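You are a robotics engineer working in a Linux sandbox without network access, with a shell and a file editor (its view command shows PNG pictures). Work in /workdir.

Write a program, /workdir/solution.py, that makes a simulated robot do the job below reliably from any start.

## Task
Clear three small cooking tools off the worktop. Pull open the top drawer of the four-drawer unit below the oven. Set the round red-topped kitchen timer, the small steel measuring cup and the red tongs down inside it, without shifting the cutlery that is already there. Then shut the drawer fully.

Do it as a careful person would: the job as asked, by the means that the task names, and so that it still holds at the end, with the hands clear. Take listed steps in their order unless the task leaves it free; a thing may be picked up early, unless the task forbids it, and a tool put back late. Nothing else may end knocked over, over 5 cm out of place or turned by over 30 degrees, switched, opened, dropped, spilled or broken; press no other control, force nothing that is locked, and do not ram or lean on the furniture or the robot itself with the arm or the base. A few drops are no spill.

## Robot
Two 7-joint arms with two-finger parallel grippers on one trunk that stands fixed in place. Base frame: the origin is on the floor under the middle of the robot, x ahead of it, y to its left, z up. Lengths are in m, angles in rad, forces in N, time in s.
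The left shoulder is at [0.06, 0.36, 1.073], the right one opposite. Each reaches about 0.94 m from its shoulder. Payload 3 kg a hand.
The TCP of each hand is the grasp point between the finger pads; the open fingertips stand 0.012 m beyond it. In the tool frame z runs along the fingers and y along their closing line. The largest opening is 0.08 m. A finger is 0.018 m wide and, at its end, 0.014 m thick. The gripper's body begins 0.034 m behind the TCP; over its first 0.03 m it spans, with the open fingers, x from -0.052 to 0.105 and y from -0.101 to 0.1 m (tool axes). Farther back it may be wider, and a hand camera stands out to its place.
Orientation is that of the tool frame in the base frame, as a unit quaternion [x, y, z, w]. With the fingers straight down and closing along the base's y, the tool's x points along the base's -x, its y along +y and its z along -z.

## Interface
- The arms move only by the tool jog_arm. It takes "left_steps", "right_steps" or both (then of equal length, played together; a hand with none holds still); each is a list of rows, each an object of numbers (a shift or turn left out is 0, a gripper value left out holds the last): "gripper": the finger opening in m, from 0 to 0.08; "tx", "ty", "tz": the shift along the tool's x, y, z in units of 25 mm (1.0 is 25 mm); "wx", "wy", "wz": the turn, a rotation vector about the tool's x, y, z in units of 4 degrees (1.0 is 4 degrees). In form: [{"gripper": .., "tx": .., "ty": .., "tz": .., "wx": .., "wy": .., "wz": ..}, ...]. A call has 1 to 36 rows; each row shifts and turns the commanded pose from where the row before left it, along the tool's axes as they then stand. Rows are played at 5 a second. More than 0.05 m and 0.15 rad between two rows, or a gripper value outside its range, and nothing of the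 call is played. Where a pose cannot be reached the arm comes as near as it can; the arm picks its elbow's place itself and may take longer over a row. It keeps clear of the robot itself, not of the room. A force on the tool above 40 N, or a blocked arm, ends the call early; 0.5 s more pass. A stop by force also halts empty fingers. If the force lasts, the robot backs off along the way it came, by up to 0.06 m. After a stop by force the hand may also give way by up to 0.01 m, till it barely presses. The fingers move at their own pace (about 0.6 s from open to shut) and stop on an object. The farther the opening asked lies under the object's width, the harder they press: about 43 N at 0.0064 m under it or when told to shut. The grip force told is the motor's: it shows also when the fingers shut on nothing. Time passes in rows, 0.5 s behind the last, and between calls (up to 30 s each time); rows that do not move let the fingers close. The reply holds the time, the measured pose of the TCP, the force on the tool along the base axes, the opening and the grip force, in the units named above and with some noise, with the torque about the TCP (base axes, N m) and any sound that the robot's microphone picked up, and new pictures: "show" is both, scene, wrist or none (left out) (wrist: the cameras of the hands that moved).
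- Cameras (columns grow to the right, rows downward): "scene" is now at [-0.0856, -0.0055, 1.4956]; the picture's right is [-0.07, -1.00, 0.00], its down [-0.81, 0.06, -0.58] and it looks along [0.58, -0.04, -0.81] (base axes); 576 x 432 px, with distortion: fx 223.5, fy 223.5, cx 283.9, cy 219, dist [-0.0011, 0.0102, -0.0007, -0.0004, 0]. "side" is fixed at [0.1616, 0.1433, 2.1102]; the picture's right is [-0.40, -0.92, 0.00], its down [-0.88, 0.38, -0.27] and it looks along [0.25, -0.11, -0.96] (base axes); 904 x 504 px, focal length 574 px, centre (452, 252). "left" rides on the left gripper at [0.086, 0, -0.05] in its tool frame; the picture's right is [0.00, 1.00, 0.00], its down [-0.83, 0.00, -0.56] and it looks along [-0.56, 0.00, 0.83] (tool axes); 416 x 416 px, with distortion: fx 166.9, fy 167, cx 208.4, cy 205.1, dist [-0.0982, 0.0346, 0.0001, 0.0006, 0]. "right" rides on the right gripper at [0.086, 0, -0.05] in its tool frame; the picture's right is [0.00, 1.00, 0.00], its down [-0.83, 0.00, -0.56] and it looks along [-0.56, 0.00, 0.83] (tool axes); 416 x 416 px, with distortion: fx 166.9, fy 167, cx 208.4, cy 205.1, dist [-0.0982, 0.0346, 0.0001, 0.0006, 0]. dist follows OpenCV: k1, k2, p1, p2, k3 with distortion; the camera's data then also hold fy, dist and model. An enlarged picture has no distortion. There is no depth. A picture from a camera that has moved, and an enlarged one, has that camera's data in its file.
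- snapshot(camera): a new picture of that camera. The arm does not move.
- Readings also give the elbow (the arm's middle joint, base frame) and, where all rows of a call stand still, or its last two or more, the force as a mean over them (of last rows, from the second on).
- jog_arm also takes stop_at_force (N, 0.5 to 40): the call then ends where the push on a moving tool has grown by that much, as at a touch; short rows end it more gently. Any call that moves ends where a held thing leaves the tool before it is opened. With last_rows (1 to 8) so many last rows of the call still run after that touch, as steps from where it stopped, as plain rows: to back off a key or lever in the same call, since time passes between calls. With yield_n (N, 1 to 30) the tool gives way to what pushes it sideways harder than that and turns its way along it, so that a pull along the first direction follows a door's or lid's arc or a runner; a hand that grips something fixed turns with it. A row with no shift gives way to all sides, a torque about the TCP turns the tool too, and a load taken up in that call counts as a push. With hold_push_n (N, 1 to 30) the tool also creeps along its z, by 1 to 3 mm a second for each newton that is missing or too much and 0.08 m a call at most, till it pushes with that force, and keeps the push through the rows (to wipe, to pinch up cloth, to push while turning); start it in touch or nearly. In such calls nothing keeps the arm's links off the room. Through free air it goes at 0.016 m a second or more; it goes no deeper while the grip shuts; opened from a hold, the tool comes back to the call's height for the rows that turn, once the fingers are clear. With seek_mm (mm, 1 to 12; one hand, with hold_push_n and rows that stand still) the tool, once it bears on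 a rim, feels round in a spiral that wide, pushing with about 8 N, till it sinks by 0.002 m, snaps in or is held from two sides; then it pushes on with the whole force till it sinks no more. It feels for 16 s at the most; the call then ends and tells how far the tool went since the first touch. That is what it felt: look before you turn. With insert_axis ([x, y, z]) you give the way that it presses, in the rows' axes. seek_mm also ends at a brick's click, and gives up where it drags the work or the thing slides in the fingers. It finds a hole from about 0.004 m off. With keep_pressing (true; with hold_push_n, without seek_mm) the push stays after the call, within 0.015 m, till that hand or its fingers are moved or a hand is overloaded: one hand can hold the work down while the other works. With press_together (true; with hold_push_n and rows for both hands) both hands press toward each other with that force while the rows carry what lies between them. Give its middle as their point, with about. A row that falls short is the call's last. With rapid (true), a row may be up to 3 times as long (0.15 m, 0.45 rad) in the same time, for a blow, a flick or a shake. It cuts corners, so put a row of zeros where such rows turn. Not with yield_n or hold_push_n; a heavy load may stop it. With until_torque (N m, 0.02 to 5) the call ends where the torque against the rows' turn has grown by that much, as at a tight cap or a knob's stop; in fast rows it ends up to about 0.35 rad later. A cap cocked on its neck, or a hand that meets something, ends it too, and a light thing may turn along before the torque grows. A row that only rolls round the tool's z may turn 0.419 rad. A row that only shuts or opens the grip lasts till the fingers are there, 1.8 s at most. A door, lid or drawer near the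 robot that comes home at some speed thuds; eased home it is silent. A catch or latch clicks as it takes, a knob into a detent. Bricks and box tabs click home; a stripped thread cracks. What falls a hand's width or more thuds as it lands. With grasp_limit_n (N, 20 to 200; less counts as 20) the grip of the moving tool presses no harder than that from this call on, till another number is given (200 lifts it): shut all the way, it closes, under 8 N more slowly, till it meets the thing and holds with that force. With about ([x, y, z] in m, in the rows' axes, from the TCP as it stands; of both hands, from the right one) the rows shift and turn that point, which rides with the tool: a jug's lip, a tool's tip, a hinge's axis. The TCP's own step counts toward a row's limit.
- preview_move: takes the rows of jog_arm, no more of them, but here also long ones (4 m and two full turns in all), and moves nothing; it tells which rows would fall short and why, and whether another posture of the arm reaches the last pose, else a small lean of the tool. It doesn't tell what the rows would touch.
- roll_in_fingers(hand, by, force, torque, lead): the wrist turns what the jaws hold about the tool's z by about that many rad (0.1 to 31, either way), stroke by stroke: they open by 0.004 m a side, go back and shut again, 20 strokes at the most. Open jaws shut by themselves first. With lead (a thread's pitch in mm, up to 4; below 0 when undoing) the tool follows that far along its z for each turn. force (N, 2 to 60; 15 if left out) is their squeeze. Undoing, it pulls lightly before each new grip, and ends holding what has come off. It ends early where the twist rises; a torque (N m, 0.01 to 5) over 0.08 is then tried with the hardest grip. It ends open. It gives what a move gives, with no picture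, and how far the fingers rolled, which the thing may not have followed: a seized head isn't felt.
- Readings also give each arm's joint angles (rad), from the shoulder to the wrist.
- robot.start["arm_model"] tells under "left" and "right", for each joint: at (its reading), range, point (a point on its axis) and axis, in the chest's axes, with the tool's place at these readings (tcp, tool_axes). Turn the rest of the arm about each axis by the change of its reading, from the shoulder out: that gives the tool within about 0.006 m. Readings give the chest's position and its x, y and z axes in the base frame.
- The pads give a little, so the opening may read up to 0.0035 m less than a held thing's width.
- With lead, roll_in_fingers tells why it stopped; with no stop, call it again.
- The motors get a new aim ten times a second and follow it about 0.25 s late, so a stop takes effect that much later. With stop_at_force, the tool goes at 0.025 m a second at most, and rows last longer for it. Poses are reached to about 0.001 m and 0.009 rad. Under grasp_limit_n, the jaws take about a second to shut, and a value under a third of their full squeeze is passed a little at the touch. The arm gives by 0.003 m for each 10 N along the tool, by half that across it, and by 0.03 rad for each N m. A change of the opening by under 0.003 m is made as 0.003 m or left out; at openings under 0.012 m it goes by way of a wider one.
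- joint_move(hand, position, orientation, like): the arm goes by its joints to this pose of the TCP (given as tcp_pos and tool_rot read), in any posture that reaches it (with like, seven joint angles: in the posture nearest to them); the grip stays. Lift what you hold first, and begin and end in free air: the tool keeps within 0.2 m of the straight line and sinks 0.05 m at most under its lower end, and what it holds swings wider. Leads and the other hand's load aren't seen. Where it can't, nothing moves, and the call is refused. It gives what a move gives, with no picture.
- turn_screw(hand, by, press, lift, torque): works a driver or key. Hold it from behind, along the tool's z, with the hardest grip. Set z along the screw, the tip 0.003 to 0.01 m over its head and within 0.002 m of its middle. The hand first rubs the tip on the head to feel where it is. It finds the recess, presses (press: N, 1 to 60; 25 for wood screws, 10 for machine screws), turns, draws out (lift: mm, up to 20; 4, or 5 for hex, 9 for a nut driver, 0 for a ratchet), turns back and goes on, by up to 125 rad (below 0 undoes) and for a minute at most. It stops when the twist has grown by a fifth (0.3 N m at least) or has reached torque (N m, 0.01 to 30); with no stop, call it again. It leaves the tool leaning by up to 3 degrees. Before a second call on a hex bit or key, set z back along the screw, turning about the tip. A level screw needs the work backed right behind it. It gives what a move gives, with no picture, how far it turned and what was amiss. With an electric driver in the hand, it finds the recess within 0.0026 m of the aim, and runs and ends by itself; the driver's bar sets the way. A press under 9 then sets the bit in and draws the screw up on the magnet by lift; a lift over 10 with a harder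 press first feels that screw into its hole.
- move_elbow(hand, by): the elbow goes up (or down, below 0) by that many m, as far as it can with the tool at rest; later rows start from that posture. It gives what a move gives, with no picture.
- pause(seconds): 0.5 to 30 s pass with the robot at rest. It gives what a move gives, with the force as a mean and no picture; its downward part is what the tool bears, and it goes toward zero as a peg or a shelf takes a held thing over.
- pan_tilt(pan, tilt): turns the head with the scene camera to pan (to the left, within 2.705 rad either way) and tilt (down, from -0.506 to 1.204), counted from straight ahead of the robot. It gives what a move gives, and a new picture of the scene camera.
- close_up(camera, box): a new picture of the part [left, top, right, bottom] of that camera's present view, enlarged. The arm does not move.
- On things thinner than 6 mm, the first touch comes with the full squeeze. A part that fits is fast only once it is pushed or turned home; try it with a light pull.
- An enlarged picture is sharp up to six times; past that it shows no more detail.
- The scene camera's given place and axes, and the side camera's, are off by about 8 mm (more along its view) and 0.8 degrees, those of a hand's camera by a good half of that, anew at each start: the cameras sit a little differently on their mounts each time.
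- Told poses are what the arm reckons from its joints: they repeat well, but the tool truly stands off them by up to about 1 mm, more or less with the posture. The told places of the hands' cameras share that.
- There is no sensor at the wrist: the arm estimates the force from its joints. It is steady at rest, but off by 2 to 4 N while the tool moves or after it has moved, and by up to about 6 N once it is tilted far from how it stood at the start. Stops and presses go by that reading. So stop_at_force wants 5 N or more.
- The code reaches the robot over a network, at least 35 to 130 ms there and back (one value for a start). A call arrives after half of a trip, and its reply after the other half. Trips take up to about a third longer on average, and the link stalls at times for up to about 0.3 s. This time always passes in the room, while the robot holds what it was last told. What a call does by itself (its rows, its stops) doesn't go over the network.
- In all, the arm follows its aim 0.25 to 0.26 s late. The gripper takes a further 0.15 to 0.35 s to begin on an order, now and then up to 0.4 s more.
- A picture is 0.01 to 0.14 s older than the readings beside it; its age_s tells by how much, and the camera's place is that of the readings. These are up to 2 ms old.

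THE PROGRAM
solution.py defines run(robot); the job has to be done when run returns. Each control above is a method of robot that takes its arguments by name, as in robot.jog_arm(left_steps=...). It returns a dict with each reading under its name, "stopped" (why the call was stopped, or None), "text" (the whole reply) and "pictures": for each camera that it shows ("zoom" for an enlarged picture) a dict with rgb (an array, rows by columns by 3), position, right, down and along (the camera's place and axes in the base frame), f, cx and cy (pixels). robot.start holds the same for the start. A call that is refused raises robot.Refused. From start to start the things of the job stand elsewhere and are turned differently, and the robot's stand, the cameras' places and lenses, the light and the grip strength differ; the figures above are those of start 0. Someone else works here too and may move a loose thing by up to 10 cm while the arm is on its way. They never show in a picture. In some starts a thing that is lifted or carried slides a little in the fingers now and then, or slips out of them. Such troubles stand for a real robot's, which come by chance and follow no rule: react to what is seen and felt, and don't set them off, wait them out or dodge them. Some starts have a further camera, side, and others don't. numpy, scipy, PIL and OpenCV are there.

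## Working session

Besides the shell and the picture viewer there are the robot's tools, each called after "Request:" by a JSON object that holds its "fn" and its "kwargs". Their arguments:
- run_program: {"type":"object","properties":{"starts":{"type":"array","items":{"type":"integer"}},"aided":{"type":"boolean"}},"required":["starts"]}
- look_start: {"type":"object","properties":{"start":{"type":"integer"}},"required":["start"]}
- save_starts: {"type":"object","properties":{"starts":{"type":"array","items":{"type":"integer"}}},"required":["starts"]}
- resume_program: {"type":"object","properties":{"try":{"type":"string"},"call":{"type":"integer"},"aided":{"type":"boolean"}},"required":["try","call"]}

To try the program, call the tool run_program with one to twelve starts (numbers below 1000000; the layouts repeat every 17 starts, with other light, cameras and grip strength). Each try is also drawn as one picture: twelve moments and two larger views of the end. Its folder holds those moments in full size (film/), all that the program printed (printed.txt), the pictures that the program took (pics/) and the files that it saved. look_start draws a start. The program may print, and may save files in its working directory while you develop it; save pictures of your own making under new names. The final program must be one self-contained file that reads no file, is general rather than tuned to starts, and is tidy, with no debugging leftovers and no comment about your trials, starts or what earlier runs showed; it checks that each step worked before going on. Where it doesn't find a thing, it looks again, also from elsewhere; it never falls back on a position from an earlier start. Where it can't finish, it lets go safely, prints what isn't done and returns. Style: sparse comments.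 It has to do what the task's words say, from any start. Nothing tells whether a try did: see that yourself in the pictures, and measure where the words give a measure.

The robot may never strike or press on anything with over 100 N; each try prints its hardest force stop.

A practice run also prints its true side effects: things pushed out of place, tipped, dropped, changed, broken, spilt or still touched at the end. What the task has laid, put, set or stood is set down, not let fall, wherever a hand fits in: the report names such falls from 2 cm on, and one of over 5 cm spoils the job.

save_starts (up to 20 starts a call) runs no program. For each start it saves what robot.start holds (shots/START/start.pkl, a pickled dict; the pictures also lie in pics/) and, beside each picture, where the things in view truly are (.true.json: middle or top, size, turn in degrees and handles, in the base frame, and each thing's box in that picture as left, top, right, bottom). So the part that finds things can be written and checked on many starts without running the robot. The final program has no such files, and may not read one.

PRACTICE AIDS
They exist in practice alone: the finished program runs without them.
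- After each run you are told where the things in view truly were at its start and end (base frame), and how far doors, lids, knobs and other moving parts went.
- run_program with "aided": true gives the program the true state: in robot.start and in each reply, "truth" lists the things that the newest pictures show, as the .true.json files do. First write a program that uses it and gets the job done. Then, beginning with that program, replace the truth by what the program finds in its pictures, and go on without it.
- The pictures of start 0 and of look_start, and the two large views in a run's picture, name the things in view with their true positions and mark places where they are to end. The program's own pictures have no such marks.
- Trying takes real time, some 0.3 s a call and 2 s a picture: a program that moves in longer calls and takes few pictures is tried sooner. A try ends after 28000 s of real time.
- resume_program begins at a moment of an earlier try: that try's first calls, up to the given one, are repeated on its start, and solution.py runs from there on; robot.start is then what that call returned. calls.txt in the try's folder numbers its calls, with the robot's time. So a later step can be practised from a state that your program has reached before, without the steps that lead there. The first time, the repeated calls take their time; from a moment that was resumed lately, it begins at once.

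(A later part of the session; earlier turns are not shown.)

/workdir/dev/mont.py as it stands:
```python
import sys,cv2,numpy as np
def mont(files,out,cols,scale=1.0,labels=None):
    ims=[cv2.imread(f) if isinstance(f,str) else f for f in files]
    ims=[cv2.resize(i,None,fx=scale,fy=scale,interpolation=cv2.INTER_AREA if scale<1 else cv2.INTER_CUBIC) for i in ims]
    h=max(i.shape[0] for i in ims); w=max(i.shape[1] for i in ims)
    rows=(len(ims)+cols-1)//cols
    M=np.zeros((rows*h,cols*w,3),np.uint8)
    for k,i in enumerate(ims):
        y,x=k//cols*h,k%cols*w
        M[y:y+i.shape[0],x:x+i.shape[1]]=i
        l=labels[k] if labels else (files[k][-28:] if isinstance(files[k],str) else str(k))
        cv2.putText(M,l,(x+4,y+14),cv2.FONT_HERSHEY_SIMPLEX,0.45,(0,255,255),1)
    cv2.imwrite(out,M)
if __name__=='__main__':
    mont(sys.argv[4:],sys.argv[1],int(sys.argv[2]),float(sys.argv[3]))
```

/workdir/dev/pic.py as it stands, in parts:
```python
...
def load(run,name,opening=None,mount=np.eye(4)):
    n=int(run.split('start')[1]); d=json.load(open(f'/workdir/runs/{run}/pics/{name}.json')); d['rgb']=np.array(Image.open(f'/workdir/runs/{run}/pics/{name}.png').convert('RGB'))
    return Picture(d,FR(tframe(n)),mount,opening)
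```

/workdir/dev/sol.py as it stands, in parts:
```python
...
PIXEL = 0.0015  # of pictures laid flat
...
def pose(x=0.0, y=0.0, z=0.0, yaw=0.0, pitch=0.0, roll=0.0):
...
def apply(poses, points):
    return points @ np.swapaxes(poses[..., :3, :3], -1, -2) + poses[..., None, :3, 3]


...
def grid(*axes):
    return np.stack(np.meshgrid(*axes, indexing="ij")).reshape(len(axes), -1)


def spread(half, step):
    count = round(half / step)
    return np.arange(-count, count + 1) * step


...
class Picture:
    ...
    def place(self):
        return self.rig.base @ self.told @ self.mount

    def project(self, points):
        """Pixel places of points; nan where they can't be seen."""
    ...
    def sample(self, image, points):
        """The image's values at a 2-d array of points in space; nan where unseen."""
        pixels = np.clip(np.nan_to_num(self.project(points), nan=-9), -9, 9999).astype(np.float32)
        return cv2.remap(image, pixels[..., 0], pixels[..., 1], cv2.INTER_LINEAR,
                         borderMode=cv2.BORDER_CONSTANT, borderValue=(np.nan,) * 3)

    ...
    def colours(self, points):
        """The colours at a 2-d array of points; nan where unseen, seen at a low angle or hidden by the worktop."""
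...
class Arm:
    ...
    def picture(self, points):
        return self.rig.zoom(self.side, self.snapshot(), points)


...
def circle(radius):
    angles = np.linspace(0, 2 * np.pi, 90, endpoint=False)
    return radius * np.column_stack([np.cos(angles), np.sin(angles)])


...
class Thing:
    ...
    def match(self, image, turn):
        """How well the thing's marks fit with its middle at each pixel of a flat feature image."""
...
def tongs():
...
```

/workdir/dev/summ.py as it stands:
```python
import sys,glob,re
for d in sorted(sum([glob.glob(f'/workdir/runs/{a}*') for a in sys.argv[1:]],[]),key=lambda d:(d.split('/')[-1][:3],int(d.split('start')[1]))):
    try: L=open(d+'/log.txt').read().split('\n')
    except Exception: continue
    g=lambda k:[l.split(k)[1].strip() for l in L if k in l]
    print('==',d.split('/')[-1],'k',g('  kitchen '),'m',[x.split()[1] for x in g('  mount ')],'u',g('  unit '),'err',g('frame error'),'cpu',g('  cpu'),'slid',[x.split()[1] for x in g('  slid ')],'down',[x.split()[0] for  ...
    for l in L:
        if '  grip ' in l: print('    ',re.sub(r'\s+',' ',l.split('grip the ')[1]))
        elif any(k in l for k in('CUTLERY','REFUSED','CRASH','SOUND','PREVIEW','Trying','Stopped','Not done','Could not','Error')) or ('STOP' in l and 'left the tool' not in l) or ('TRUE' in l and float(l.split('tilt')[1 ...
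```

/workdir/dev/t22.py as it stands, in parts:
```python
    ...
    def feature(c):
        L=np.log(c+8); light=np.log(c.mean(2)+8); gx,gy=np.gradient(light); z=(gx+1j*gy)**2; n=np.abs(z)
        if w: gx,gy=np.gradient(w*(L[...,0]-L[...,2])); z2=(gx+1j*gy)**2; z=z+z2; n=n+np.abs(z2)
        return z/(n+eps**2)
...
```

```bash
cd /workdir/dev; cat parts/6_job.py
```

```text
@dataclass(eq=False)
class Hold:
    """A part by which the drawer can be taken."""
    grips: np.ndarray  # tool poses at the shut drawer
    thickness: float
    approach: float
    wrists: tuple      # wrist angles to start the search for postures from
    hook: float = 0.0  # how much deeper the hand goes to get the drawer past its catch


def handle(hook=0.0):
    y, tilt, turn, lean = grid([-0.03, 0, 0.03], np.radians([-77, -82, -86, -90]), [-np.pi / 2, np.pi / 2],
                               np.radians([-25, -15, -7, -3, 0, 4]))
    return Hold(pose(0.0, y, BAR_HEIGHTS[0], 0, tilt) @ tool(0, 0, 0, turn, lean), 0.013, 0.05, (-2.0, 0.0, 2.0), hook)


def front_panel():
    y, turn, lean = grid(spread(0.24, 0.04), [-np.pi / 2, np.pi / 2], np.radians([-12, 0]))
    return Hold(tool((FACE + PANEL_BACK) / 2, y, PANEL_TOP - 0.011, turn, lean), PANEL_BACK - FACE, 0.06, (0.0,))


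class Job:
    def __init__(self, robot):
        self.rig = Rig(robot)
        self.arms = [Arm(self.rig, "left"), Arm(self.rig, "right")]
        self.things = [timer(), cup(), tongs()]
        self.pools = {thing: [] for thing in self.things}
        self.opened = 0.0
        self.contents = None

    def furniture(self, opened):
        return np.vstack([WORKTOP, drawer_solids(opened), bar_solid(opened), SURROUNDINGS])

    def solids(self, opened=None):
        """What an arm has to keep clear of on its way."""
        opened = self.opened if opened is None else opened
        loose = [box(0.03, 0.4, 0.1, 0.9, TOP, TOP + 0.06) if thing.place is None else thing.solids(thing.place)
                 for thing in self.things if not thing.in_drawer]
        inside = box(INNER_FRONT + 0.01 - opened, 0.1, -INNER_HALF, INNER_HALF, FLOOR, FLOOR + 0.06)
        return np.vstack([self.furniture(opened), inside, *loose])

    def fold_arms(self):
        for arm in self.arms:
            arm.grip(0.08)
            arm.move(shifted(arm.at, z=max(0.0, 1.25 - arm.at[2, 3])))
            arm.swing(arm.REST)

    def park(self, arm):
        arm.travel(arm.REST, self.solids())

    def use(self, arm, joints):
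        """Bring one arm to a posture, with the other out of its way."""
        for other in self.arms:
            if other is not arm:
                self.park(other)
        arm.travel(joints, self.solids())

    # Looking

    def find_kitchen(self):
        x, y, turn = grid(spread(0.03, 0.005), spread(1.0, 0.01), np.radians(spread(2, 1)))
        for pan, tilt in ((0.1, 0.75), (0.7, 0.75), (-0.6, 0.75), (0.3, 0.55), (-0.2, 0.95)):
            whole = Picture(self.rig.call("pan_tilt", pan=pan, tilt=tilt)["pictures"]["scene"], self.rig)
            unit, _ = max((find_unit(whole, line @ pose(yaw=turn) @ pose(x, y)) for line in find_counter(whole)),
                          key=lambda found: found[1])
            close = self.rig.zoom("scene", whole, apply(unit, box_edges(0, 0, -0.35, 0.35, 0.35, 0.95)))
            unit, score = find_unit(close, unit @ nudges(0.02, 0.03, 2, 11))
            print("  kitchen", round(score, 2))
            if score > 0.4:
                self.rig.frame = unit
                return
        raise Trouble("the drawer unit was not found")

    def view(self, target, eye, leeway):
        """Bring a hand's camera near the eye point, facing the target; returns that arm."""
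        draws = self.rig.random.uniform(-1, 1, (6, 20000))
        offsets = draws[:3].T * np.abs(draws[:3].T) * leeway
        poses = tool(0, 0, 0, np.pi * draws[3], 0.15 + 0.45 * draws[4], 0.4 * draws[5])
        poses[:, :3, 3] = eye + offsets - poses[:, :3, :3] @ CAMERA[:3, 3]
        sight = target - eye - offsets
        off = np.arccos((sight * (poses[:, :3, :3] @ SIGHT)).sum(1) / np.linalg.norm(sight, axis=1) * 0.999)
        costs = 2 * off ** 2 + 5 * np.linalg.norm(offsets, axis=1) + 0.5 * (1 + poses[:, 2, 2])
        options = []
        for arm in self.arms:
            some = np.flatnonzero((off < 0.4) & (arm.spare_reach(poses) > 0.012))
            if len(some):
                ranks = np.unique((np.linspace(0, 1, 250) ** 2 * (len(some) - 1)).astype(int))
                some = some[np.argsort(costs[some])[ranks]]
                joints, slack = arm.postures(poses[some])
                cost = costs[some] + 0.08 * np.abs(joints - arm.joints).max(1) + 0.25 * (arm.side == "right")
                good = (slack > 0.15) & (arm.free(joints, self.solids()) > 0.04)
                options += [(c, arm, q) for c, q in zip(cost[good], joints[good])]
        if not options:
            raise Trouble("no hand can get a view of that place")
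        _, arm, joints = min(options, key=lambda option: option[0])
        self.use(arm, joints)
        if arm.width < 0.07:
            arm.grip(0.08)
        return arm

    def calibrate(self, arm):
        shots = [self.rig.robot.start["pictures"][arm.side],
                 self.rig.call("snapshot", camera=arm.side)["pictures"][arm.side]]
        mount, score = find_mount([Picture(shot, self.rig) for shot in shots])
        print("  mount", arm.side, round(score, 2))
        if score > 0.55:
            arm.mount = mount

    def measure_unit(self):
        """Sharpen the kitchen frame with a hand's camera: first the worktop's edge, then the handles."""
        rough, pairs = self.rig.frame, edge_pairs(np.arange(0, 0.8, 0.01), (0.001, 0.002, 0.004))
        for x in (-0.15, -0.19, -0.12):
            pictures = []
            for y in (0.6, 0.15):
                arm = self.view(np.array([EDGE, y, UNDER]), np.array([x, y, 1.15]), [0.07, 0.45, 0.05])
                pictures.append(arm.picture(box_edges(-0.1, 0.1, y - 0.2, y + 0.2, UNDER, UNDER)))
            fix, edge = refine_unit(pictures, pairs, 0.045, 0, 3)
            self.rig.frame = rough @ fix
            handles = arm.picture(box_edges(0, 0, -0.16, 0.16, 0.6, 0.85))
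            fix, bars = refine_unit([handles], bar_end_pairs(), 0, 0.045, 0)
            print("  unit", round(edge, 2), round(bars, 2))
            if edge > 0.15 and bars > 0.4:
                self.rig.frame = self.rig.frame @ fix
                return
            self.rig.frame = rough
        raise Trouble("the drawer unit could not be made out")

    def measure_drawer(self):
        """See from its handle how far the drawer is open."""
        bar, steps = np.array([-self.opened, 0, BAR_HEIGHTS[0]]), np.arange(0, TRAVEL, 0.001)
        for y in (0.1, -0.1):
            with contextlib.suppress(Trouble):
                arm = self.view(bar, bar + [-0.2, y, 0.3], [0.08, 0.2, 0.05])
                picture = arm.picture(bar + box_edges(-0.1, 0.17, -0.13, 0.13, 0, 0))
                scores = contrast(picture, picture.warmth(), bar_pairs(BAR_HEIGHTS[:1]), pose(x=-steps), 0.2)
                print("  drawer", round(self.opened, 4), steps[scores.argmax()], round(scores.max(), 2), round(scores[np.abs(steps - steps[scores.argmax()]) > 0.015].max(), 2))
                if scores.max() > 0.75:
                    self.opened = float(steps[scores.argmax()])
                    return

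    def look(self, target, half, height):
        """An enlarged picture of the square round the target, from above it."""
        eye, leeway = target + [0, 0, height], [0.25, 0.3, 0.04]
        if target[2] < UNDER:
            eye[0], eye[2], leeway[0] = min(eye[0] - 0.06, -0.13), 1.1, 0.08
        return self.view(target, eye, leeway).picture(target + box_edges(-half, half, -half, half, 0, 0.05))

    def look_for(self, thing, centre, half, height):
        """The thing's pose near the centre, or None. Other things seen on the worktop are noted."""
        picture = self.look(centre, half, height)
        for other in self.things:
            if other is not thing and centre[2] > UNDER and not other.in_drawer:
                if other.place is None or other.is_gone(picture):
                    place = other.find(picture, centre, half + 0.05)
                    other.place = other.place if place is None else place
        return thing.find(picture, centre, half + 0.05)

    def sightings(self, thing):
        """Where the thing was last, and then wherever a look round shows it."""
        if thing.place is not None:
            yield thing.place
        spots = [(0.11, 0.3, TOP), (0.11, 0.62, TOP), (0.2, 0.46, TOP), (0.12, 0.05, TOP)]
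        spots += [(-0.12, y, FLOOR) for y in (0.12, -0.12) if self.contents]
        spots += [(0.12, 0.85, TOP), (0.28, 0.28, TOP), (0.02, 0.5, TOP)]
        for spot in np.array(spots):
            with contextlib.suppress(Trouble):
                place = self.look_for(thing, spot, 0.26, 0.36)
                if place is not None:
                    yield place

    def confirm(self, thing, place):
        """Make sure of the thing's place from close by."""
        for _ in range(2):
            middle = thing.middle(place)
            place = self.look_for(thing, middle, 0.18, 0.25)
            if place is None:
                break
            if np.linalg.norm(thing.middle(place) - middle) < 0.04:
                thing.place = place
                return True
        return False

    def locate(self, thing):
        for place in self.sightings(thing):
            with contextlib.suppress(Trouble):
                if self.confirm(thing, place):
                    return True
        print(f"Could not see {thing.name} anywhere.")
        return False

    def survey_drawer(self):
        self.contents = Contents(self.opened)

        def look_in(x, y):
            arm = self.view(np.array([x, y, FLOOR]), np.array([min(x, -0.17), y, 1.13]), [0.06, 0.3, 0.04])
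            self.contents.add(arm.picture(box_edges(INNER_FRONT - self.opened, 0.1, y - 0.14, y + 0.14, FLOOR, FLOOR)))

        for y in (0.12, -0.12):
            look_in(min(0.31 - self.opened, -0.06), y)
        for _ in range(2):
            unseen = self.contents.unseen()
            print("  unseen", len(unseen))
            if len(unseen) > 1200:
                with contextlib.suppress(Trouble):
                    look_in(*unseen[np.linalg.norm(unseen - np.median(unseen, 0), axis=1).argmin(), :2])

    # Putting things away

    def carries(self, thing, present):
        """Ways onto the drawer's bare floor or, with no room there, onto the cutlery."""
        others = np.vstack([NOTHING, *(other.solids(other.place) for other in present if other is not thing)])
        planners = [Planner(arm, thing, self.furniture(self.opened), others, self.contents) for arm in self.arms]
        for level in (FLOOR, FLOOR + 0.011):
            self.pools[thing] = [carry for planner in planners for carry in planner.carries(level, self.pools[thing])]
            if self.pools[thing]:
                break
        return self.pools[thing]

    def plan(self, thing):
        """The next carry of this thing, chosen so that the things after it still find room."""
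        present = [other for other in self.things if other.place is not None]
        pools = [self.carries(thing, present)]
        if not pools[0]:
            return None
        stored = [other for other in present if other.in_drawer]
        pools += filter(None, [self.carries(later, stored) for later in present if later not in (thing, *stored)])
        rank_together(pools)
        print("  plan", [len(p) for p in pools], [p[0].arm.side[0] + "%.2f" % p[0].cost for p in pools], round(float(sum(clash(a[:1], b[:1])[0, 0] for a, b in itertools.combinations(pools, 2))), 2))
        return pools[0][0]

    def pick(self, carry, watch):
        arm, thing = carry.arm, carry.thing
        hold = thing.place @ carry.grip["pose"]
        for back in (APPROACH, 0.04, 0.02, 0.0):
            goal = backed(hold, back)
            if back < APPROACH:
                arm.jog(goal, step=0.01, stop_at_force=8)
            if watch and thing.is_gone(arm.snapshot()):
                raise Moved(f"{thing.name} had been moved")
            if back < APPROACH and distance(arm.at, goal) > 0.006:
                raise Trouble(f"the hand met something on its way to {thing.name}")
        if abs(arm.grip(0) - carry.grip["width"]) > 0.005 or not arm.loaded:
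            raise Trouble(f"the fingers missed {thing.name}")

    def lower(self, carry, level):
        """Let the held thing straight down till it stands, at the latest just under that level."""
        arm = carry.arm
        lowest = shifted(arm.at, z=level - 0.003 - (arm.at @ np.linalg.inv(carry.grip["pose"]))[2, 3])
        for force in (6, 8):
            if arm.loaded and arm.at[2, 3] - lowest[2, 3] > 0.008:
                arm.jog(lowest, step=0.003, stop_at_force=force)
        print("  down", round(arm.at[2, 3] - lowest[2, 3] - 0.003, 4), arm.width)

    def bring(self, carry):
        arm = carry.arm
        high, low = carry.high @ carry.grip["pose"], carry.low @ carry.grip["pose"]
        arm.move(high[0], step=0.012)
        arm.move(*high[1:], step=0.03, turn=0.12)
        arm.move(shifted(low[0], z=0.02), step=0.014)
        arm.move(low[0], low[-1], step=0.008, turn=0.04, stop_at_force=12)
        self.lower(carry, carry.spot[2, 3])
        if not arm.loaded:
            raise Trouble(f"{carry.thing.name} slipped from the fingers")

    def recover(self, carry):
        """Take a thing that is still held back to where it lay, and note where it is left."""
        arm, thing, grip = carry.arm, carry.thing, carry.grip["pose"]
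        arm.grip(0)
        if arm.loaded:
            way = between(np.concatenate([[thing.place], carry.high, carry.low]) @ grip, 0.02, 0.1)
            arm.jog(*way[1:max(distance(way, arm.at).argmin(), 2)][::-1])
        place = arm.at @ np.linalg.inv(grip)
        x, y, z = thing.middle(place)
        thing.place = thing.place_at(x, y, TOP if x > EDGE and z > UNDER else FLOOR, heading(place))
        self.lower(carry, thing.place[2, 3])

    def let_go(self, arm, opening):
        arm.grip(opening)
        back = backed(arm.at, 0.05)
        arm.jog(back, step=0.012, stop_at_force=15)
        arm.jog(shifted(back, z=max(1.0 - back[2, 3], 0)), step=0.012)

    def stow(self, carry, watch):
        arm, thing, grip = carry.arm, carry.thing, carry.grip
        print("  grip", thing.name, arm.side, grip["pose"][:3, 3].round(3), "rise", round(float(np.degrees(np.arcsin(grip["pose"][2, 0])))),
              "to", (carry.spot[:3, 3] + [self.opened, 0, 0]).round(3), round(np.degrees(heading(carry.spot))), "lift", round(carry.high[0, 2, 3] - TOP, 3),
              "in", round(float(distance(carry.low[0], carry.low[-1])), 3))
        grip["cost"] += 0.3  # should it fail, other grips come first
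        self.use(arm, carry.joints)
        arm.grip(grip["opening"])
        places = np.array([thing.place, *carry.high, carry.low[0], carry.low[-1], carry.spot])
        if not arm.can_go(*places @ grip["pose"], carry.away[-1]):
            raise Trouble(f"the arm can't carry {thing.name} that way")
        try:
            self.pick(carry, watch)
            try:
                self.bring(carry)
            except Trouble:
                self.recover(carry)
                raise
        except Trouble:
            self.let_go(arm, grip["opening"])
            raise
        thing.place = carry.spot
        arm.grip(grip["opening"])
        arm.move(*carry.away[-2:], step=0.014)

    def put_away(self, thing):
        """Keep at it till the thing is seen in the drawer."""
        doubted = None
        for _ in range(7):
            try:
                if not self.locate(thing):
                    break
                if thing.in_drawer:
                    thing.stored = True
                    break
                carry = self.plan(thing)
                if carry is None:
                    print(f"Found no way to carry {thing.name} into the drawer.")
                    break
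                self.stow(carry, watch=doubted is None or distance(doubted, thing.place) > 0.008)
                thing.stored = not thing.is_gone(self.look(thing.middle(thing.place), 0.16, 0.3))
                if thing.stored:
                    return
            except Trouble as trouble:
                print(f"Trying again: {trouble}.")
                doubted = thing.place if isinstance(trouble, Moved) else None
        if thing.in_drawer:
            self.survey_drawer()

    # The drawer

    def slides(self, hold, end):
        """Ways for an arm to take the drawer by the hold and slide it till it is open by end, best first."""
        backs = np.linspace(0, hold.approach, 4)
        stages = [(self.opened, b) for b in (*backs[::-1], -hold.hook)]
        stages += [(d, 0.0) for d in np.linspace(self.opened, end, 7)[1:]] + [(end, b) for b in backs[1:]]
        paths = np.stack([backed(shifted(hold.grips, x=-d), b) for d, b in stages], 1)
        room = np.min([gap(apply(paths[:, i], PALM), self.solids(d)) for i, (d, _) in enumerate(stages)], 0)
        options = []
        for arm in self.arms:
            keep = np.flatnonzero((room > 0.005) & (arm.spare_reach(paths).min(1) > 0.003))
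            if not len(keep):
                continue
            joints, slack = arm.postures(paths[keep, 0], hold.wrists)
            along, later = arm.follow(joints, paths[keep, 1:])
            links = np.min([arm.link_gap(along[:, i], self.solids(d)) for i, (d, _) in enumerate(stages[1:])], 0)
            own = arm.stand_gap(paths[keep], 0.05).min(1)
            shares = np.minimum([np.minimum(slack, later) / 0.45, room[keep] / 0.014, links / 0.07, own / 0.05], 1)
            merit = shares.min(0) + 0.1 * shares.mean(0) - 0.3 * np.abs(hold.grips[keep, 1, 3])
            options += [(merit[i], arm, joints[i], hold.grips[keep[i]]) for i in np.flatnonzero(shares.min(0) > 0.15)]
        return [option[1:] for option in sorted(options, key=lambda option: -option[0])]

    def unlatch(self, arm, hook):
        """The catch may hold harder than a pinch, so the pads shut behind the bar and draw it out."""
        start, behind = arm.at, 0.7 * hook
        arm.grip(0.03)
        arm.jog(backed(start, -hook), step=0.005, stop_at_force=10)
        arm.grip(0)
        arm.jog(shifted(backed(start, -behind), x=-2 * CATCH), step=0.002)
        arm.grip(0.03)
        arm.jog(backed(arm.at, behind), step=0.005)

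    def draw_along(self, arm, grip, end):
        """Slide the gripped drawer, slowly where its catch takes; returns how far it is open then."""
        def opened():
            return max(float(grip[0, 3] - arm.at[0, 3]), 0.001)

        arm.jog(shifted(grip, x=-max(end, CATCH)), step=0.01, stop_at_force=25)
        for force in (12, 18):
            if end == 0 and opened() < CATCH + 0.01:
                if arm.jog(shifted(grip, x=0.012), step=0.002, stop_at_force=force) and opened() < 0.006:
                    return 0.0
        return opened()

    def slide_with(self, hold, end, arm, joints, grip):
        def pinch():
            if abs(arm.grip(0) - hold.thickness) > 0.006:
                raise Moved("the fingers do not have the drawer")

        self.use(arm, joints)
        start, goal = shifted(grip, x=-self.opened), shifted(grip, x=-end)
        if not arm.can_go(start, goal, backed(goal, hold.approach)):
            raise Trouble("the arm can't slide the drawer that way")
        arm.grip(hold.thickness + 0.028)
        try:
            arm.move(start, step=0.01, stop_at_force=15)
            pinch()
            if self.opened < CATCH < end:
                self.unlatch(arm, hold.hook)
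                pinch()
            reached = self.draw_along(arm, grip, end)
            print("  slid", arm.side, round(grip[0, 3] - arm.at[0, 3], 4), arm.width)
            self.opened = max(self.opened, reached)
            pinch()
            self.opened = reached
        finally:
            arm.grip(hold.thickness + 0.028)
            arm.move(backed(arm.at, hold.approach))
        if abs(self.opened - end) > min(end, 0.025):
            raise Trouble("the drawer stopped short")

    def slide(self, hold, end):
        """Slide the drawer till it is open by end; False if that does not work."""
        for attempt in range(4):
            options = self.slides(hold, end)
            if not options:
                break
            try:
                self.slide_with(hold, end, *options[attempt ** 2 % len(options)])
                return True
            except Trouble as trouble:
                print(f"Trying again: {trouble}.")
                if isinstance(trouble, Moved):
                    self.measure_drawer()
        return False

    def widest(self):
        """How far the drawer can come out before it meets the robot's stand."""
        front = np.vstack([box_edges(*drawer_solids(0)[0, :6], 0.01), box_edges(*bar_solid(0.007)[0, :6], 0.01)])
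        steps = np.arange(0, TRAVEL - 0.006, 0.002)
        room = gap(apply(self.rig.frame @ pose(x=-steps), front), np.vstack([ROBOT_TABLE, ROBOT_COLUMNS]))
        return steps[np.minimum.accumulate(room) > 0.008].max(initial=0.0)

    def open_drawer(self):
        """The handle leaves the hand no room near the robot, so the rest of the way it takes the front panel."""
        if not (self.slide(handle(hook=0.017), AJAR) or self.slide(handle(), AJAR)):
            raise Trouble("the drawer could not be opened")
        for end in np.arange(self.widest(), AJAR, -0.04):
            if end < self.opened + 0.02 or self.slide(front_panel(), end) or self.slide(handle(), end):
                break

    def shut_drawer(self):
        if self.opened > AJAR + 0.02:
            self.slide(front_panel(), AJAR)
        if self.opened > 0:
            self.slide(handle(), 0.0)

    def do(self):
        self.fold_arms()
        self.find_kitchen()
        for arm in self.arms:
            self.calibrate(arm)
        self.measure_unit()
        for thing in self.things:
            self.locate(thing)
        try:
            self.open_drawer()
            self.survey_drawer()
            for thing in self.things * 2:
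                if not thing.stored:
                    self.put_away(thing)
        finally:
            self.shut_drawer()
            for arm in self.arms:
                self.park(arm)

    def left_undone(self):
        undone = [f"{thing.name} not seen in the drawer" for thing in self.things if not thing.stored]
        return undone + (["the drawer not shut"] if self.opened > 0 else [])


def run(robot):
    job = Job(robot)
    try:
        job.do()
    except Trouble as trouble:
        print(f"Stopped: {trouble}.")
    undone = job.left_undone()
    print(f"Not done: {', '.join(undone)}." if undone else "All three are in the drawer and it is shut.")
```

```bash
cd /workdir/dev; cat t30.py; cat pic.py; cat t15.py; cat wrapper.py; cat ../summ.py; cat final.py; ls ../runs | tail -30
```

```text
from pic import *
from mont import mont
import time,sys
def fit(self, pictures, centre, random):
    marks = np.pad(np.vstack([self.marked, self.plain]) - [self.balance, 0], ((0, 0), (0, 1)), constant_values=self.plane)
    weights = np.repeat([1 / len(self.marked), -1 / len(self.plain)], [len(self.marked), len(self.plain)])
    images = [self.feature(cv2.GaussianBlur(p.rgb, (0, 0), 0.6)).astype(np.float32) for p in pictures]
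    ranges = np.array([0.1, 0.1, 0.07, np.pi, 0.7, 0.3])
    guesses = [*centre, 0, 0, 0] + random.uniform(-1, 1, (20000, 6)) * ranges
    for blur in np.geomspace(10, 0.5, 12):
        points = apply(pose(*guesses.T), marks)
        scores = np.min([np.nan_to_num(p.sample(cv2.GaussianBlur(image, (0, 0), blur), points)) @ weights
                          for p, image in zip(pictures, images)], 0)
        best = guesses[np.argsort(-scores)[:100]]
        guesses = np.vstack([best, np.repeat(best, 40, 0) + random.normal(0, blur, (4000, 6)) * [1e-3,1e-3,1e-3,0.01,0.01,0.03]])
    return pose(*best[0]) @ pose(-self.balance), scores.max(), best[0]
if __name__=='__main__':
  run='026_start112'; T=tongs()
  names=['232','250','254','271','278','246']
  P={n:load(run,n+'_zoom',0.08) for n in names}
  for n in names: print(n,P[n].place[:3,3],P[n].focal)
  ims=[];L=[]
  for pair in (('250','254'),('250','278'),('232','254'),('278','254'),('250','254','278','232')):
    for seed in (0,1):
      t=time.time(); pl,s,b=fit(T,[P[n] for n in pair],np.array([-0.05,0.15,0.83]),np.random.default_rng(seed))
      print(pair,b[:3],np.degrees(b[3:]),round(s,2),'hinge',pl[:3,3],'%.1f'%(time.time()-t),flush=True)
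  for n in names:
    im=P[n].rgb[...,::-1].astype(np.uint8).copy()
    for q in P[n].project(apply(pl,np.pad(T.marked[::3],((0,0),(0,1)),constant_values=T.plane))):
        if np.isfinite(q).all(): cv2.circle(im,(int(q[0]),int(q[1])),1,(0,255,0),-1)
    ims.append(im);L.append(n)
  mont(ims,'m1.png',3,1.0,L)
from sol import *
import json, kit as data
from PIL import Image
np.set_printoptions(precision=3,suppress=True,linewidth=200)
class FR:
    def __init__(s,f): s.frame=f; s.base=np.linalg.inv(f)
def tframe(n):
    o,R=data.frame(data.truth(n%17)); return pose(o[0],o[1],0,np.arctan2(R[0,1],R[0,0]))
def load(run,name,opening=None,mount=np.eye(4)):
    n=int(run.split('start')[1]); d=json.load(open(f'/workdir/runs/{run}/pics/{name}.json')); d['rgb']=np.array(Image.open(f'/workdir/runs/{run}/pics/{name}.png').convert('RGB'))
    return Picture(d,FR(tframe(n)),mount,opening)
from t4 import *
from mont import mont
import sys, sol
np.set_printoptions(precision=2,suppress=True,linewidth=200)
OFF={'kitchen timer':pose(),'measuring cup':pose(-0.0435),'tongs':pose(-0.136,-0.015)}
def contents(d):
    C=Contents(d); X=C.xs[:,None]+d; Y=C.ys[None]; C.covered[:]=False
    for y,x0,x1,w,hl in [(0.207,.104,.305,.014,.08),(.154,.113,.316,.014,.08),(.093,.104,.305,.014,.08),(.04,.133,.275,.016,.05),(-.018,.143,.288,.016,.05),(-.074,.134,.277,.016,.05),(-.131,.11,.302,.022,.065),(-.188,.119,.313,.022,.065)]:
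        head=w*np.sqrt(np.clip(1-((X-x1+hl/2)/(hl/2))**2,0,1)) if hl<0.07 else w*(X>x1-hl)
        C.covered|=(X>x0)&(X<x1)&(abs(Y-y)<np.maximum(head,0.006))
    C.outline(); return C
def setup(n):
    j=Job(FakeRobot(n)); j.rig.frame=true_frame(n); j.opened=j.widest(); T=kit.truth(n%17)
    for th,k in zip(j.things,OFF):
        c=apply(j.rig.base,np.array([T[k]['centre']]))[0]; th.place=pose(c[0],c[1],TOP,np.radians(T[k]['yaw'])-heading(j.rig.frame))@OFF[k]
    j.things[0].place=pose(*j.things[0].place[:3,3])
    j.contents=contents(j.opened); return j
def draw(j,cs):
    im=np.full((420,420,3),255,np.uint8)
    px=lambda p:(int(210-p[1]*700),int(400-(p[0]+j.opened-0.03)*700))
    C=j.contents; 
    for r,c in zip(*np.nonzero(C.covered)): cv2.circle(im,px((C.xs[r],C.ys[c])),1,(150,150,150),-1)
    cv2.rectangle(im,px((INNER_FRONT-j.opened,-INNER_HALF)),px((INNER_BACK-j.opened,INNER_HALF)),(0,0,0),1); cv2.line(im,px((EDGE,-1)),px((EDGE,1)),(255,0,0),1)
    for c,col in zip(cs,[(0,0,255),(0,160,0),(200,0,200)]):
        for P,w in ((c.spot,2),(c.low[0],1)):
            for p,r in zip(apply(P,c.thing.shape[:,:3]*[1,1,0]),c.thing.shape[:,2]): cv2.circle(im,px(p),int(r*700),col,w)
        for p in hand_points(c.spot@c.grip['pose'],c.grip['opening']):
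            if p[2]<0.83: cv2.circle(im,px(p),1,col,-1)
    return im
def play(j):
    cs=[]
    for th in j.things*2:
        if th.in_drawer: continue
        c=j.plan(th)
        if c is not None: th.place=c.spot; cs.append(c)
    return cs
def tell(c): return '%s %.2f r%d l%d%s'%(c.arm.side[0],c.cost,np.degrees(np.arcsin(c.grip['pose'][2,0])),round(1000*(c.high[0,2,3]-TOP)),' ONTOP'*int(c.spot[2,3]>FLOOR+0.001))
if __name__=='__main__':
  ims=[];L=[]; sol.print=lambda *a:None
  for n in map(int,sys.argv[2:]):
    j=setup(n); t=time.time(); cs=play(j)
    print(n,'d %.3f'%j.opened,[tell(c) for c in cs],[len(p) for p in j.pools.values()],'%.1fs'%(time.time()-t),flush=True)
    ims.append(draw(j,cs)); L.append(str(n))
  mont(ims,sys.argv[1],5,0.7,L)
import sys; sys.path.insert(0,'/workdir/dev')
from dbg import run
import ast
s=open('/workdir/dev/sol.py').read(); L=s.split('\n'); drop=set()
for n in ast.walk(ast.parse(s)):
    if isinstance(n,ast.Expr) and isinstance(n.value,ast.Call) and getattr(n.value.func,'id','')=='print':
        a=n.value.args[0]
        if isinstance(a,ast.Constant) and a.value.startswith('  '): drop|=set(range(n.lineno-1,n.end_lineno))
out='\n'.join(l for i,l in enumerate(L) if i not in drop); ast.parse(out)
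open('/workdir/dev/final_solution.py','w').write(out)
print(len(out.split('\n')),'lines; long:'); [print(i+1,len(l),l.strip()[:60]) for i,l in enumerate(out.split('\n')) if len(l)>120]
025_start81
025_start83
025_start98
026_start102
026_start103
026_start104
026_start105
026_start106
026_start107
026_start108
026_start109
026_start110
026_start111
026_start112
026_start113
027_start102
028_start102
029_start102
030_start0
030_start102
030_start103
030_start104
030_start110
030_start41
031_start102
031_start103
031_start108
031_start110
031_start41
031_start81cat: ../summ.py: No such file or directory
```

```bash
cd /workdir; cat runs/026_start112/printed.txt; ls runs/026_start112; ls runs/026_start112/pics | grep png | tail -70 | tr '\n' ' '; sed -n 195,300p runs/026_start112/calls.txt | cut -c1-170
```

```text
Trying again: the left hand was stopped: stopped in row 5 (left hand): the held thing left the tool; the commanded pose is now the measured one.
Trying again: the left hand was stopped: stopped in row 22 (left hand): the held thing left the tool; the commanded pose is now the measured one.
Trying again: the right hand was stopped: stopped in row 11 (right hand): the held thing left the tool; the commanded pose is now the measured one.
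Could not see the tongs anywhere.
Could not see the tongs anywhere.
Trying again: the drawer stopped short.
Trying again: the drawer stopped short.
Trying again: the drawer stopped short.
Trying again: the drawer stopped short.
Trying again: the drawer stopped short.
Traceback (most recent call last):
  File "solution.py", line 1435, in run
    undone = job.left_undone()
  File "solution.py", line 1426, in left_undone
    return undone + ["the drawer not shut"] * (self.opened > 0)
                    ~~~~~~~~~~~~~~~~~~~~~~~~^~~~~~~~~~~~~~~~~~~
TypeError: can't multiply sequence by non-int of type 'numpy.bool'
calls.txt
film
film.png
pics
printed.txt
solution.py
148_left.png 149_zoom.png 153_left.png 156_left.png 158_left.png 160_left.png 174_left.png 175_zoom.png 177_left.png 178_zoom.png 182_left.png 184_left.png 186_left.png 188_left.png 199_left.png 200_zoom.png 203_left.png 204_zoom.png 211_right.png 213_right.png 215_right.png 218_right.png 231_left.png 232_zoom.png 234_left.png 235_zoom.png 237_left.png 238_zoom.png 240_left.png 241_zoom.png 245_left.png 246_zoom.png 249_left.png 250_zoom.png 253_left.png 254_zoom.png 258_left.png 259_zoom.png 262_left.png 263_zoom.png 266_left.png 267_zoom.png 270_left.png 271_zoom.png 274_left.png 275_zoom.png 277_left.png 278_zoom.png 280_left.png 281_zoom.png 283_left.png 284_zoom.png 286_left.png 287_zoom.png 291_left.png 292_zoom.png 295_left.png 296_zoom.png 298_left.png 299_zoom.png 304_left.png 305_zoom.png 310_left.png 311_zoom.png 314_left.png 315_zoom.png 319_left.png 320_zoom.png 324_left.png 325_zoom.png 195 353.3 s jog_arm
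196 355.6 s joint_move
197 357.4 s joint_move
198 359.2 s joint_move
199 360.8 s joint_move
200 360.8 s snapshot
201 360.9 s close_up
202 364.4 s joint_move
203 364.5 s snapshot
204 364.5 s close_up
205 369.5 s joint_move
206 369.5 s snapshot
207 369.6 s close_up
208 374.6 s joint_move
209 374.6 s snapshot
210 374.7 s close_up
211 379.8 s joint_move
212 382.0 s joint_move
213 382.0 s snapshot
214 382.1 s close_up
215 389.1 s joint_move
216 390.9 s joint_move
217 390.9 s snapshot
218 391.0 s close_up
219 395.8 s joint_move
220 397.4 s joint_move
221 397.4 s snapshot
222 397.5 s close_up
223 402.8 s joint_move
224 404.9 s joint_move
225 404.9 s snapshot
226 405.0 s close_up
227 410.1 s joint_move
228 412.4 s joint_move
229 412.4 s snapshot
230 412.5 s close_up
231 417.9 s joint_move
232 419.3 s joint_move
233 419.4 s snapshot
234 419.4 s close_up
235 425.8 s joint_move
236 425.8 s snapshot
237 425.9 s close_up
238 428.5 s joint_move
239 429.9 s joint_move
240 429.9 s snapshot
241 430.0 s close_up
242 432.4 s joint_move
243 432.5 s snapshot
244 432.6 s close_up
245 436.8 s joint_move
246 436.9 s snapshot
247 436.9 s close_up
248 442.2 s joint_move
249 442.3 s snapshot
250 442.4 s close_up
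251 447.9 s joint_move
252 448.0 s snapshot
253 448.0 s close_up
254 452.4 s joint_move
255 454.0 s joint_move
256 454.0 s snapshot
257 454.1 s close_up
258 458.7 s joint_move
259 460.1 s joint_move
260 460.2 s snapshot
261 460.3 s close_up
262 466.1 s joint_move
263 466.2 s snapshot
264 466.2 s close_up
265 473.9 s joint_move
266 476.0 s joint_move
267 478.3 s joint_move
268 478.4 s snapshot
269 478.4 s close_up
270 486.4 s joint_move
271 488.1 s joint_move
272 489.8 s joint_move
273 491.5 s joint_move
274 491.6 s snapshot
275 491.6 s close_up
276 495.7 s joint_move
277 497.2 s joint_move
278 497.3 s snapshot
279 497.3 s close_up
280 501.6 s joint_move
281 504.0 s joint_move
282 504.1 s snapshot
283 504.2 s close_up
284 506.3 s joint_move
285 508.6 s joint_move
286 510.2 s joint_move
287 510.2 s snapshot
288 510.3 s close_up
289 514.3 s joint_move
290 515.1 s joint_move
291 516.5 s joint_move
292 518.0 s joint_move
293 518.0 s preview_move
294 519.2 s jog_arm
295 522.1 s jog_arm
296 523.4 s jog_arm
297 532.8 s jog_arm
298 534.0 s jog_arm
299 535.1 s jog_arm
300 539.0 s joint_move
```

```bash
cd /workdir/dev; cat dbg.py; cat summ.py; cat > t31.py <<'EOF'
from pic import *
from mont import mont
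import time,sys
def shown(self, picture, place):
    xs = spread(0.16, PIXEL)
    pts = apply(place @ pose(self.balance), grid(xs, xs, [self.plane]).T).reshape(len(xs), -1, 3)
    image = np.nan_to_num(self.feature(picture.colours(pts))).astype(np.float32)
    m = slice(len(xs) // 2 - 2, len(xs) // 2 + 3)
    return self.match(image, 0)[m, m].max()
def fit(self, pictures, centre, random, K=48, N=60, R=30):
    marks = np.pad(self.marked[::5] - [self.balance, 0], ((0, 0), (0, 1)), constant_values=self.plane)
    fields = [cv2.distanceTransform((self.feature(cv2.GaussianBlur(p.rgb, (0, 0), 0.6)) < 0.5).astype(np.uint8), cv2.DIST_L2, 5) for p in pictures]
    ranges = np.array([0.06, 0.06, 0.04, 0.3, 0.4, 0.3])
    best = [*centre, 0, 0, 0] + random.normal(0, 1, (K, 6)) * ranges
    best[:, 3] = np.linspace(0, 2 * np.pi, K, endpoint=False)
    for scale in np.geomspace(1, 0.015, R):
        tries = best + random.normal(0, scale, (N, K, 6)) * ranges
        tries[0] = best
        points = apply(pose(*tries.reshape(-1, 6).T), marks)
        costs = sum(np.fmin(p.sample(f, points), 4 + 60 * scale).mean(1) for p, f in zip(pictures, fields)).reshape(N, K)
        best = tries[costs.argmin(0), np.arange(K)]
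    best = best[np.argsort(costs.min(0))[:8]]
    places = pose(*best.T) @ pose(-self.balance)
    scores = [min(shown(self, p, place) for p in pictures) for place in places]
    i = np.argmax(scores)
    return places[i], np.round(scores, 2), best[i]
if __name__=='__main__':
  run='026_start112'; T=tongs()
  names=['232','250','254','271','278','246']
  P={n:load(run,n+'_zoom',0.08) for n in names}
  for n in names: print(n,P[n].place[:3,3],P[n].focal)
  ims=[];L=[]
  for pair in (('250','254'),('232','254'),('278','254'),('250','254','278'),('250','278'),):
    for seed in (0,1):
      t=time.time(); pl,s,b=fit(T,[P[n] for n in pair],np.array([-0.05,0.15,0.83]),np.random.default_rng(seed))
      print(pair,b[:3],np.degrees(b[3:]),s,'hinge',pl[:3,3],'%.1f'%(time.time()-t),flush=True)
  for n in names:
    im=P[n].rgb[...,::-1].astype(np.uint8).copy()
    for q in P[n].project(apply(pl,np.pad(T.marked[::3],((0,0),(0,1)),constant_values=T.plane))):
        if np.isfinite(q).all(): cv2.circle(im,(int(q[0]),int(q[1])),1,(0,255,0),-1)
    ims.append(im);L.append(n)
  mont(ims,'m1.png',3,1.0,L)
EOF
timeout 560 python3 t31.py
```

```text
"""Runs sol.py, logging what it prints (and the truth, if aided) to log.txt; the program itself never reads the truth."""
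import sys; sys.path.insert(0,'/workdir/dev')
import sol, builtins, traceback, pickle, time
from sol import *
np.set_printoptions(precision=3,suppress=True,linewidth=200)
OFF={'kitchen timer':pose(),'measuring cup':pose(-0.0435),'tongs':pose(-0.136,-0.015)}
import os
SHOW=[int(v) for v in open('/workdir/dev/show.txt').read().split()]
def run(robot):
    log=open('log.txt','w'); J=[]; last={}; first={}; n=[0]
    def out(*a):
        t=J[0].rig.state['time_s'] if J else 0
        builtins.print('%5.1f #%d'%(t,n[0]),*a,file=log,flush=True)
        if a and isinstance(a[0],str) and not a[0].startswith(' '): builtins.print(*a)
    sol.print=out
    init=Job.__init__
    TF=[None]
    def watch(truth):
        d=[t for t in truth if t['name']=='top drawer']
        if d and TF[0] is None:
            d=d[0]; a=-np.array(d['axis'][:2]); TF[0]=pose(*d['handles'][0][:2],0,np.arctan2(a[1],a[0]))@pose(d['now'])
        if d and isinstance(d,list): d=d[0]
        if TF[0] is None: return
        B=np.linalg.inv(TF[0])
        if d: last['d']=d['now']
        for t in truth:
            if t['name'] in OFF:
                c=apply(B,np.array([t['centre']]))[0]
                if c[2]<UNDER: c[0]+=last.get('d',0)
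                o=last.get(t['name'])
                if o is None or np.linalg.norm(o-c)>0.004:
                    last[t['name']]=c; out('  TRUE',t['name'],c,'yaw %.0f'%(t['yaw']-np.degrees(heading(TF[0]))),'tilt',t['tilt'])
            if t['name'] in ('fork','spoon','teaspoon') and d:
                c=apply(B,np.array([t['centre']]))[0]+[last['d'],0,0]
                k=(t['name'],round((c[1]-0.21)/0.056)); o=first.setdefault(k,c)
                if np.linalg.norm(o-c)>0.003: out('  CUTLERY MOVED',k,c-o); first[k]=c
    def new(self,robot):
        init(self,robot); J.append(self); call=self.rig.call
        def spy(name,**a):
            n[0]+=1
            if name=='jog_arm' and SHOW and SHOW[0]<=n[0]<=SHOW[1]: a['show']='both'
            try: r=call(name,**a)
            except Exception as e: out('  REFUSED',e,a,[x.joints for x in self.arms]); raise
            if r.get('stopped') and 'as much as was asked' not in r['stopped']: out('  STOP',r['stopped'][:200])
            if name=='jog_arm' and self.contents is None and TF[0] is not None:
                for x in self.arms:
                    if x.side+'_steps' in a and x.at[2,3]<0.9: out('  FORCE',x.side,(np.linalg.inv(TF[0])@self.rig.frame@x.at)[:3,3]*1000,x.width,x.reading('gripper_force'),self.rig.base[:3,:3]@x.reading('force'))
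            if 'sound' in r.get('text',''): out('  SOUND',[l for l in r['text'].split('\n') if 'sound' in l])
            if r.get('truth') and r.get('pictures'): watch(r['truth'])
            return r
        self.rig.call=spy
        watch(robot.start.get('truth') or [])
    Job.__init__=new
    t=time.process_time()
    try: sol.run(robot)
    except Exception: out('CRASH',traceback.format_exc()[-700:])
    finally: Job.__init__=init
    if J and TF[0] is not None:
        E=np.linalg.inv(TF[0])@J[0].rig.frame; out('  frame error',E[:2,3]*1000,'%.2f'%np.degrees(heading(E)))
    out('  cpu %.0f'%(time.process_time()-t))
import sys,glob,re
for d in sorted(sum([glob.glob(f'/workdir/runs/{a}*') for a in sys.argv[1:]],[]),key=lambda d:(d.split('/')[-1][:3],int(d.split('start')[1]))):
    try: L=open(d+'/log.txt').read().split('\n')
    except Exception: continue
    g=lambda k:[l.split(k)[1].strip() for l in L if k in l]
    print('==',d.split('/')[-1],'k',g('  kitchen '),'m',[x.split()[1] for x in g('  mount ')],'u',g('  unit '),'err',g('frame error'),'cpu',g('  cpu'),'slid',[x.split()[1] for x in g('  slid ')],'down',[x.split()[0] for x in g('  down ')])
    for l in L:
        if '  grip ' in l: print('    ',re.sub(r'\s+',' ',l.split('grip the ')[1]))
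        elif any(k in l for k in('CUTLERY','REFUSED','CRASH','SOUND','PREVIEW','Trying','Stopped','Not done','Could not','Error')) or ('STOP' in l and 'left the tool' not in l) or ('TRUE' in l and float(l.split('tilt')[1])>2): print('  !',l[:150])
232 [-0.134  0.079  1.1  ] [244.6 244.6]
250 [-0.184  0.122  1.098] [156.6 156.6]
254 [-0.184 -0.12   1.1  ] [157.4 157.4]
271 [-0.174  0.119  1.134] [259.8 259.8]
278 [-0.133  0.074  1.099] [180.2 180.2]
246 [0.119 0.058 1.268] [156.6 156.6]
('250', '254') [-0.064  0.139  0.843] [230.796  38.293 -10.363] [0.66 0.66 0.65 0.65 0.66 0.   0.   0.01] hinge [0.001 0.218 0.923] 2.5
('250', '254') [-0.065  0.139  0.844] [230.637  36.919 -14.853] [0.66 0.66 0.66 0.66 0.66 0.59 0.44 0.32] hinge [0.001 0.22  0.922] 2.0
('232', '254') [0.043 0.321 0.697] [55.363 69.065 90.696] [0. 0. 0. 0. 0. 0. 0. 0.] hinge [0.016 0.283 0.818] 2.3
('232', '254') [0.032 0.248 0.776] [234.404 -47.302  62.266] [0.   0.   0.08 0.07 0.08 0.07 0.   0.  ] hinge [0.084 0.32  0.681] 2.2
('278', '254') [-0.058  0.151  0.823] [230.721  31.75    0.146] [0.   0.   0.   0.   0.   0.   0.   0.51] hinge [0.012 0.236 0.891] 3.1
('278', '254') [0.064 0.294 0.706] [106.822  85.359 -33.113] [ 0.  0.  0.  0.  0. -0.  0.  0.] hinge [0.068 0.284 0.835] 1.8
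('250', '254', '278') [-0.064  0.147  0.85 ] [230.799  37.259 -14.917] [ 0.62  0.59  0.61  0.55  0.62 -0.07  0.45  0.01] hinge [0.001 0.227 0.928] 2.6
('250', '254', '278') [-0.064  0.141  0.844] [230.852  37.044   0.187] [ 0.64  0.59  0.59  0.    0.    0.   -0.    0.  ] hinge [0.002 0.221 0.922] 3.7
('250', '278') [-0.008  0.207  0.807] [333.657  81.897  17.235] [-0.01 -0.03 -0.   -0.01  0.08  0.01  0.09  0.01] hinge [-0.024  0.215  0.935] 2.8
('250', '278') [-0.004  0.209  0.797] [301.758  81.743 -13.806] [ 0.01  0.1  -0.    0.01 -0.    0.07 -0.01  0.07] hinge [-0.014  0.225  0.926] 3.0
```

```bash
cd /workdir/dev; python3 - <<'EOF'
s=open('t31.py').read()
a=s.index('def fit(');b=s.index("if __name__")
s=s[:a]+'''def fit(self, pictures, centre, random, K=36, N=100, R=25):
    marks = np.pad(np.vstack([self.marked[::4], self.plain[::8]]) - [self.balance, 0], ((0, 0), (0, 1)), constant_values=self.plane)
    n = len(self.marked[::4]); weights = np.r_[np.full(n, 1 / n), np.full(len(marks) - n, -0.5 / (len(marks) - n))]
    fields = [cv2.distanceTransform((self.feature(cv2.GaussianBlur(p.rgb, (0, 0), 0.6)) < 0.5).astype(np.uint8), cv2.DIST_L2, 5) for p in pictures]
    ranges = np.array([0.15, 0.15, 0.07, 0.15, 0.9, 0.5])
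    homes = np.tile([*centre, 0, 0, 0], (K, 1)); homes[:, 3] = np.linspace(0, 2 * np.pi, K, endpoint=False)
    best = np.zeros((K, 6))
    for scale in np.geomspace(0.6, 0.01, R):
        tries = np.clip(best + random.normal(0, scale, (N, K, 6)), -1, 1)
        tries[0] = best
        points = apply(pose(*(homes + tries * ranges).reshape(-1, 6).T), marks)
        scores = sum(np.nan_to_num(np.exp(-p.sample(f, points) / (1.5 + 30 * scale))) @ weights for p, f in zip(pictures, fields)).reshape(N, K)
        best = tries[scores.argmax(0), np.arange(K)]
    best = (homes + best * ranges)[np.argsort(-scores.max(0))[:8]]
    places = pose(*best.T) @ pose(-self.balance)
    scores = [min(shown(self, p, place) for p in pictures) for place in places]
    i = np.argmax(scores)
    return places[i], np.round(scores, 2), best[i]
'''+s[b:]
open('t31.py','w').write(s)
EOF
timeout 560 python3 t31.py
```

```text
232 [-0.134  0.079  1.1  ] [244.6 244.6]
250 [-0.184  0.122  1.098] [156.6 156.6]
254 [-0.184 -0.12   1.1  ] [157.4 157.4]
271 [-0.174  0.119  1.134] [259.8 259.8]
278 [-0.133  0.074  1.099] [180.2 180.2]
246 [0.119 0.058 1.268] [156.6 156.6]
('250', '254') [-0.056  0.136  0.85 ] [231.48   38.063  19.402] [0.46 0.07 0.13 0.07 0.26 0.16 0.15 0.14] hinge [0.007 0.216 0.931] 7.0
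('250', '254') [-0.061  0.139  0.843] [231.406  33.209  -1.493] [0.66 0.65 0.52 0.09 0.07 0.07 0.18 0.1 ] hinge [0.007 0.224 0.914] 5.3
('232', '254') [-0.057  0.151  0.826] [230.426  34.747   2.282] [0.56 0.39 0.42 0.11 0.2  0.06 0.18 0.11] hinge [0.011 0.234 0.9  ] 4.5
('232', '254') [-0.029  0.174  0.854] [234.151 -32.448  28.648] [0.46 0.39 0.09 0.29 0.08 0.21 0.18 0.18] hinge [0.036 0.263 0.785] 4.5
('278', '254') [-0.055  0.148  0.836] [230.559  33.115   9.59 ] [0.55 0.38 0.45 0.04 0.21 0.16 0.22 0.19] hinge [0.014 0.232 0.907] 3.5
('278', '254') [-0.051  0.166  0.865] [234.26  -25.282 -24.72 ] [0.38 0.38 0.43 0.36 0.38 0.2  0.01 0.17] hinge [0.017 0.261 0.81 ] 3.8
('250', '254', '278') [-0.065  0.143  0.848] [232.106  38.207 -10.164] [0.5  0.59 0.14 0.08 0.11 0.03 0.06 0.04] hinge [-0.002  0.224  0.928] 6.3
('250', '254', '278') [-0.064  0.147  0.849] [230.148  28.833 -14.836] [0.43 0.15 0.13 0.13 0.07 0.05 0.09 0.04] hinge [0.009 0.235 0.911] 6.9
('250', '278') [-0.066  0.134  0.858] [231.17   39.468  16.889] [0.74 0.79 0.16 0.25 0.18 0.12 0.34 0.31] hinge [-0.003  0.212  0.94 ] 4.4
('250', '278') [-0.067  0.134  0.858] [230.825  37.333  13.423] [0.81 0.46 0.43 0.23 0.22 0.09 0.12 0.18] hinge [-0.001  0.215  0.937] 4.6
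```

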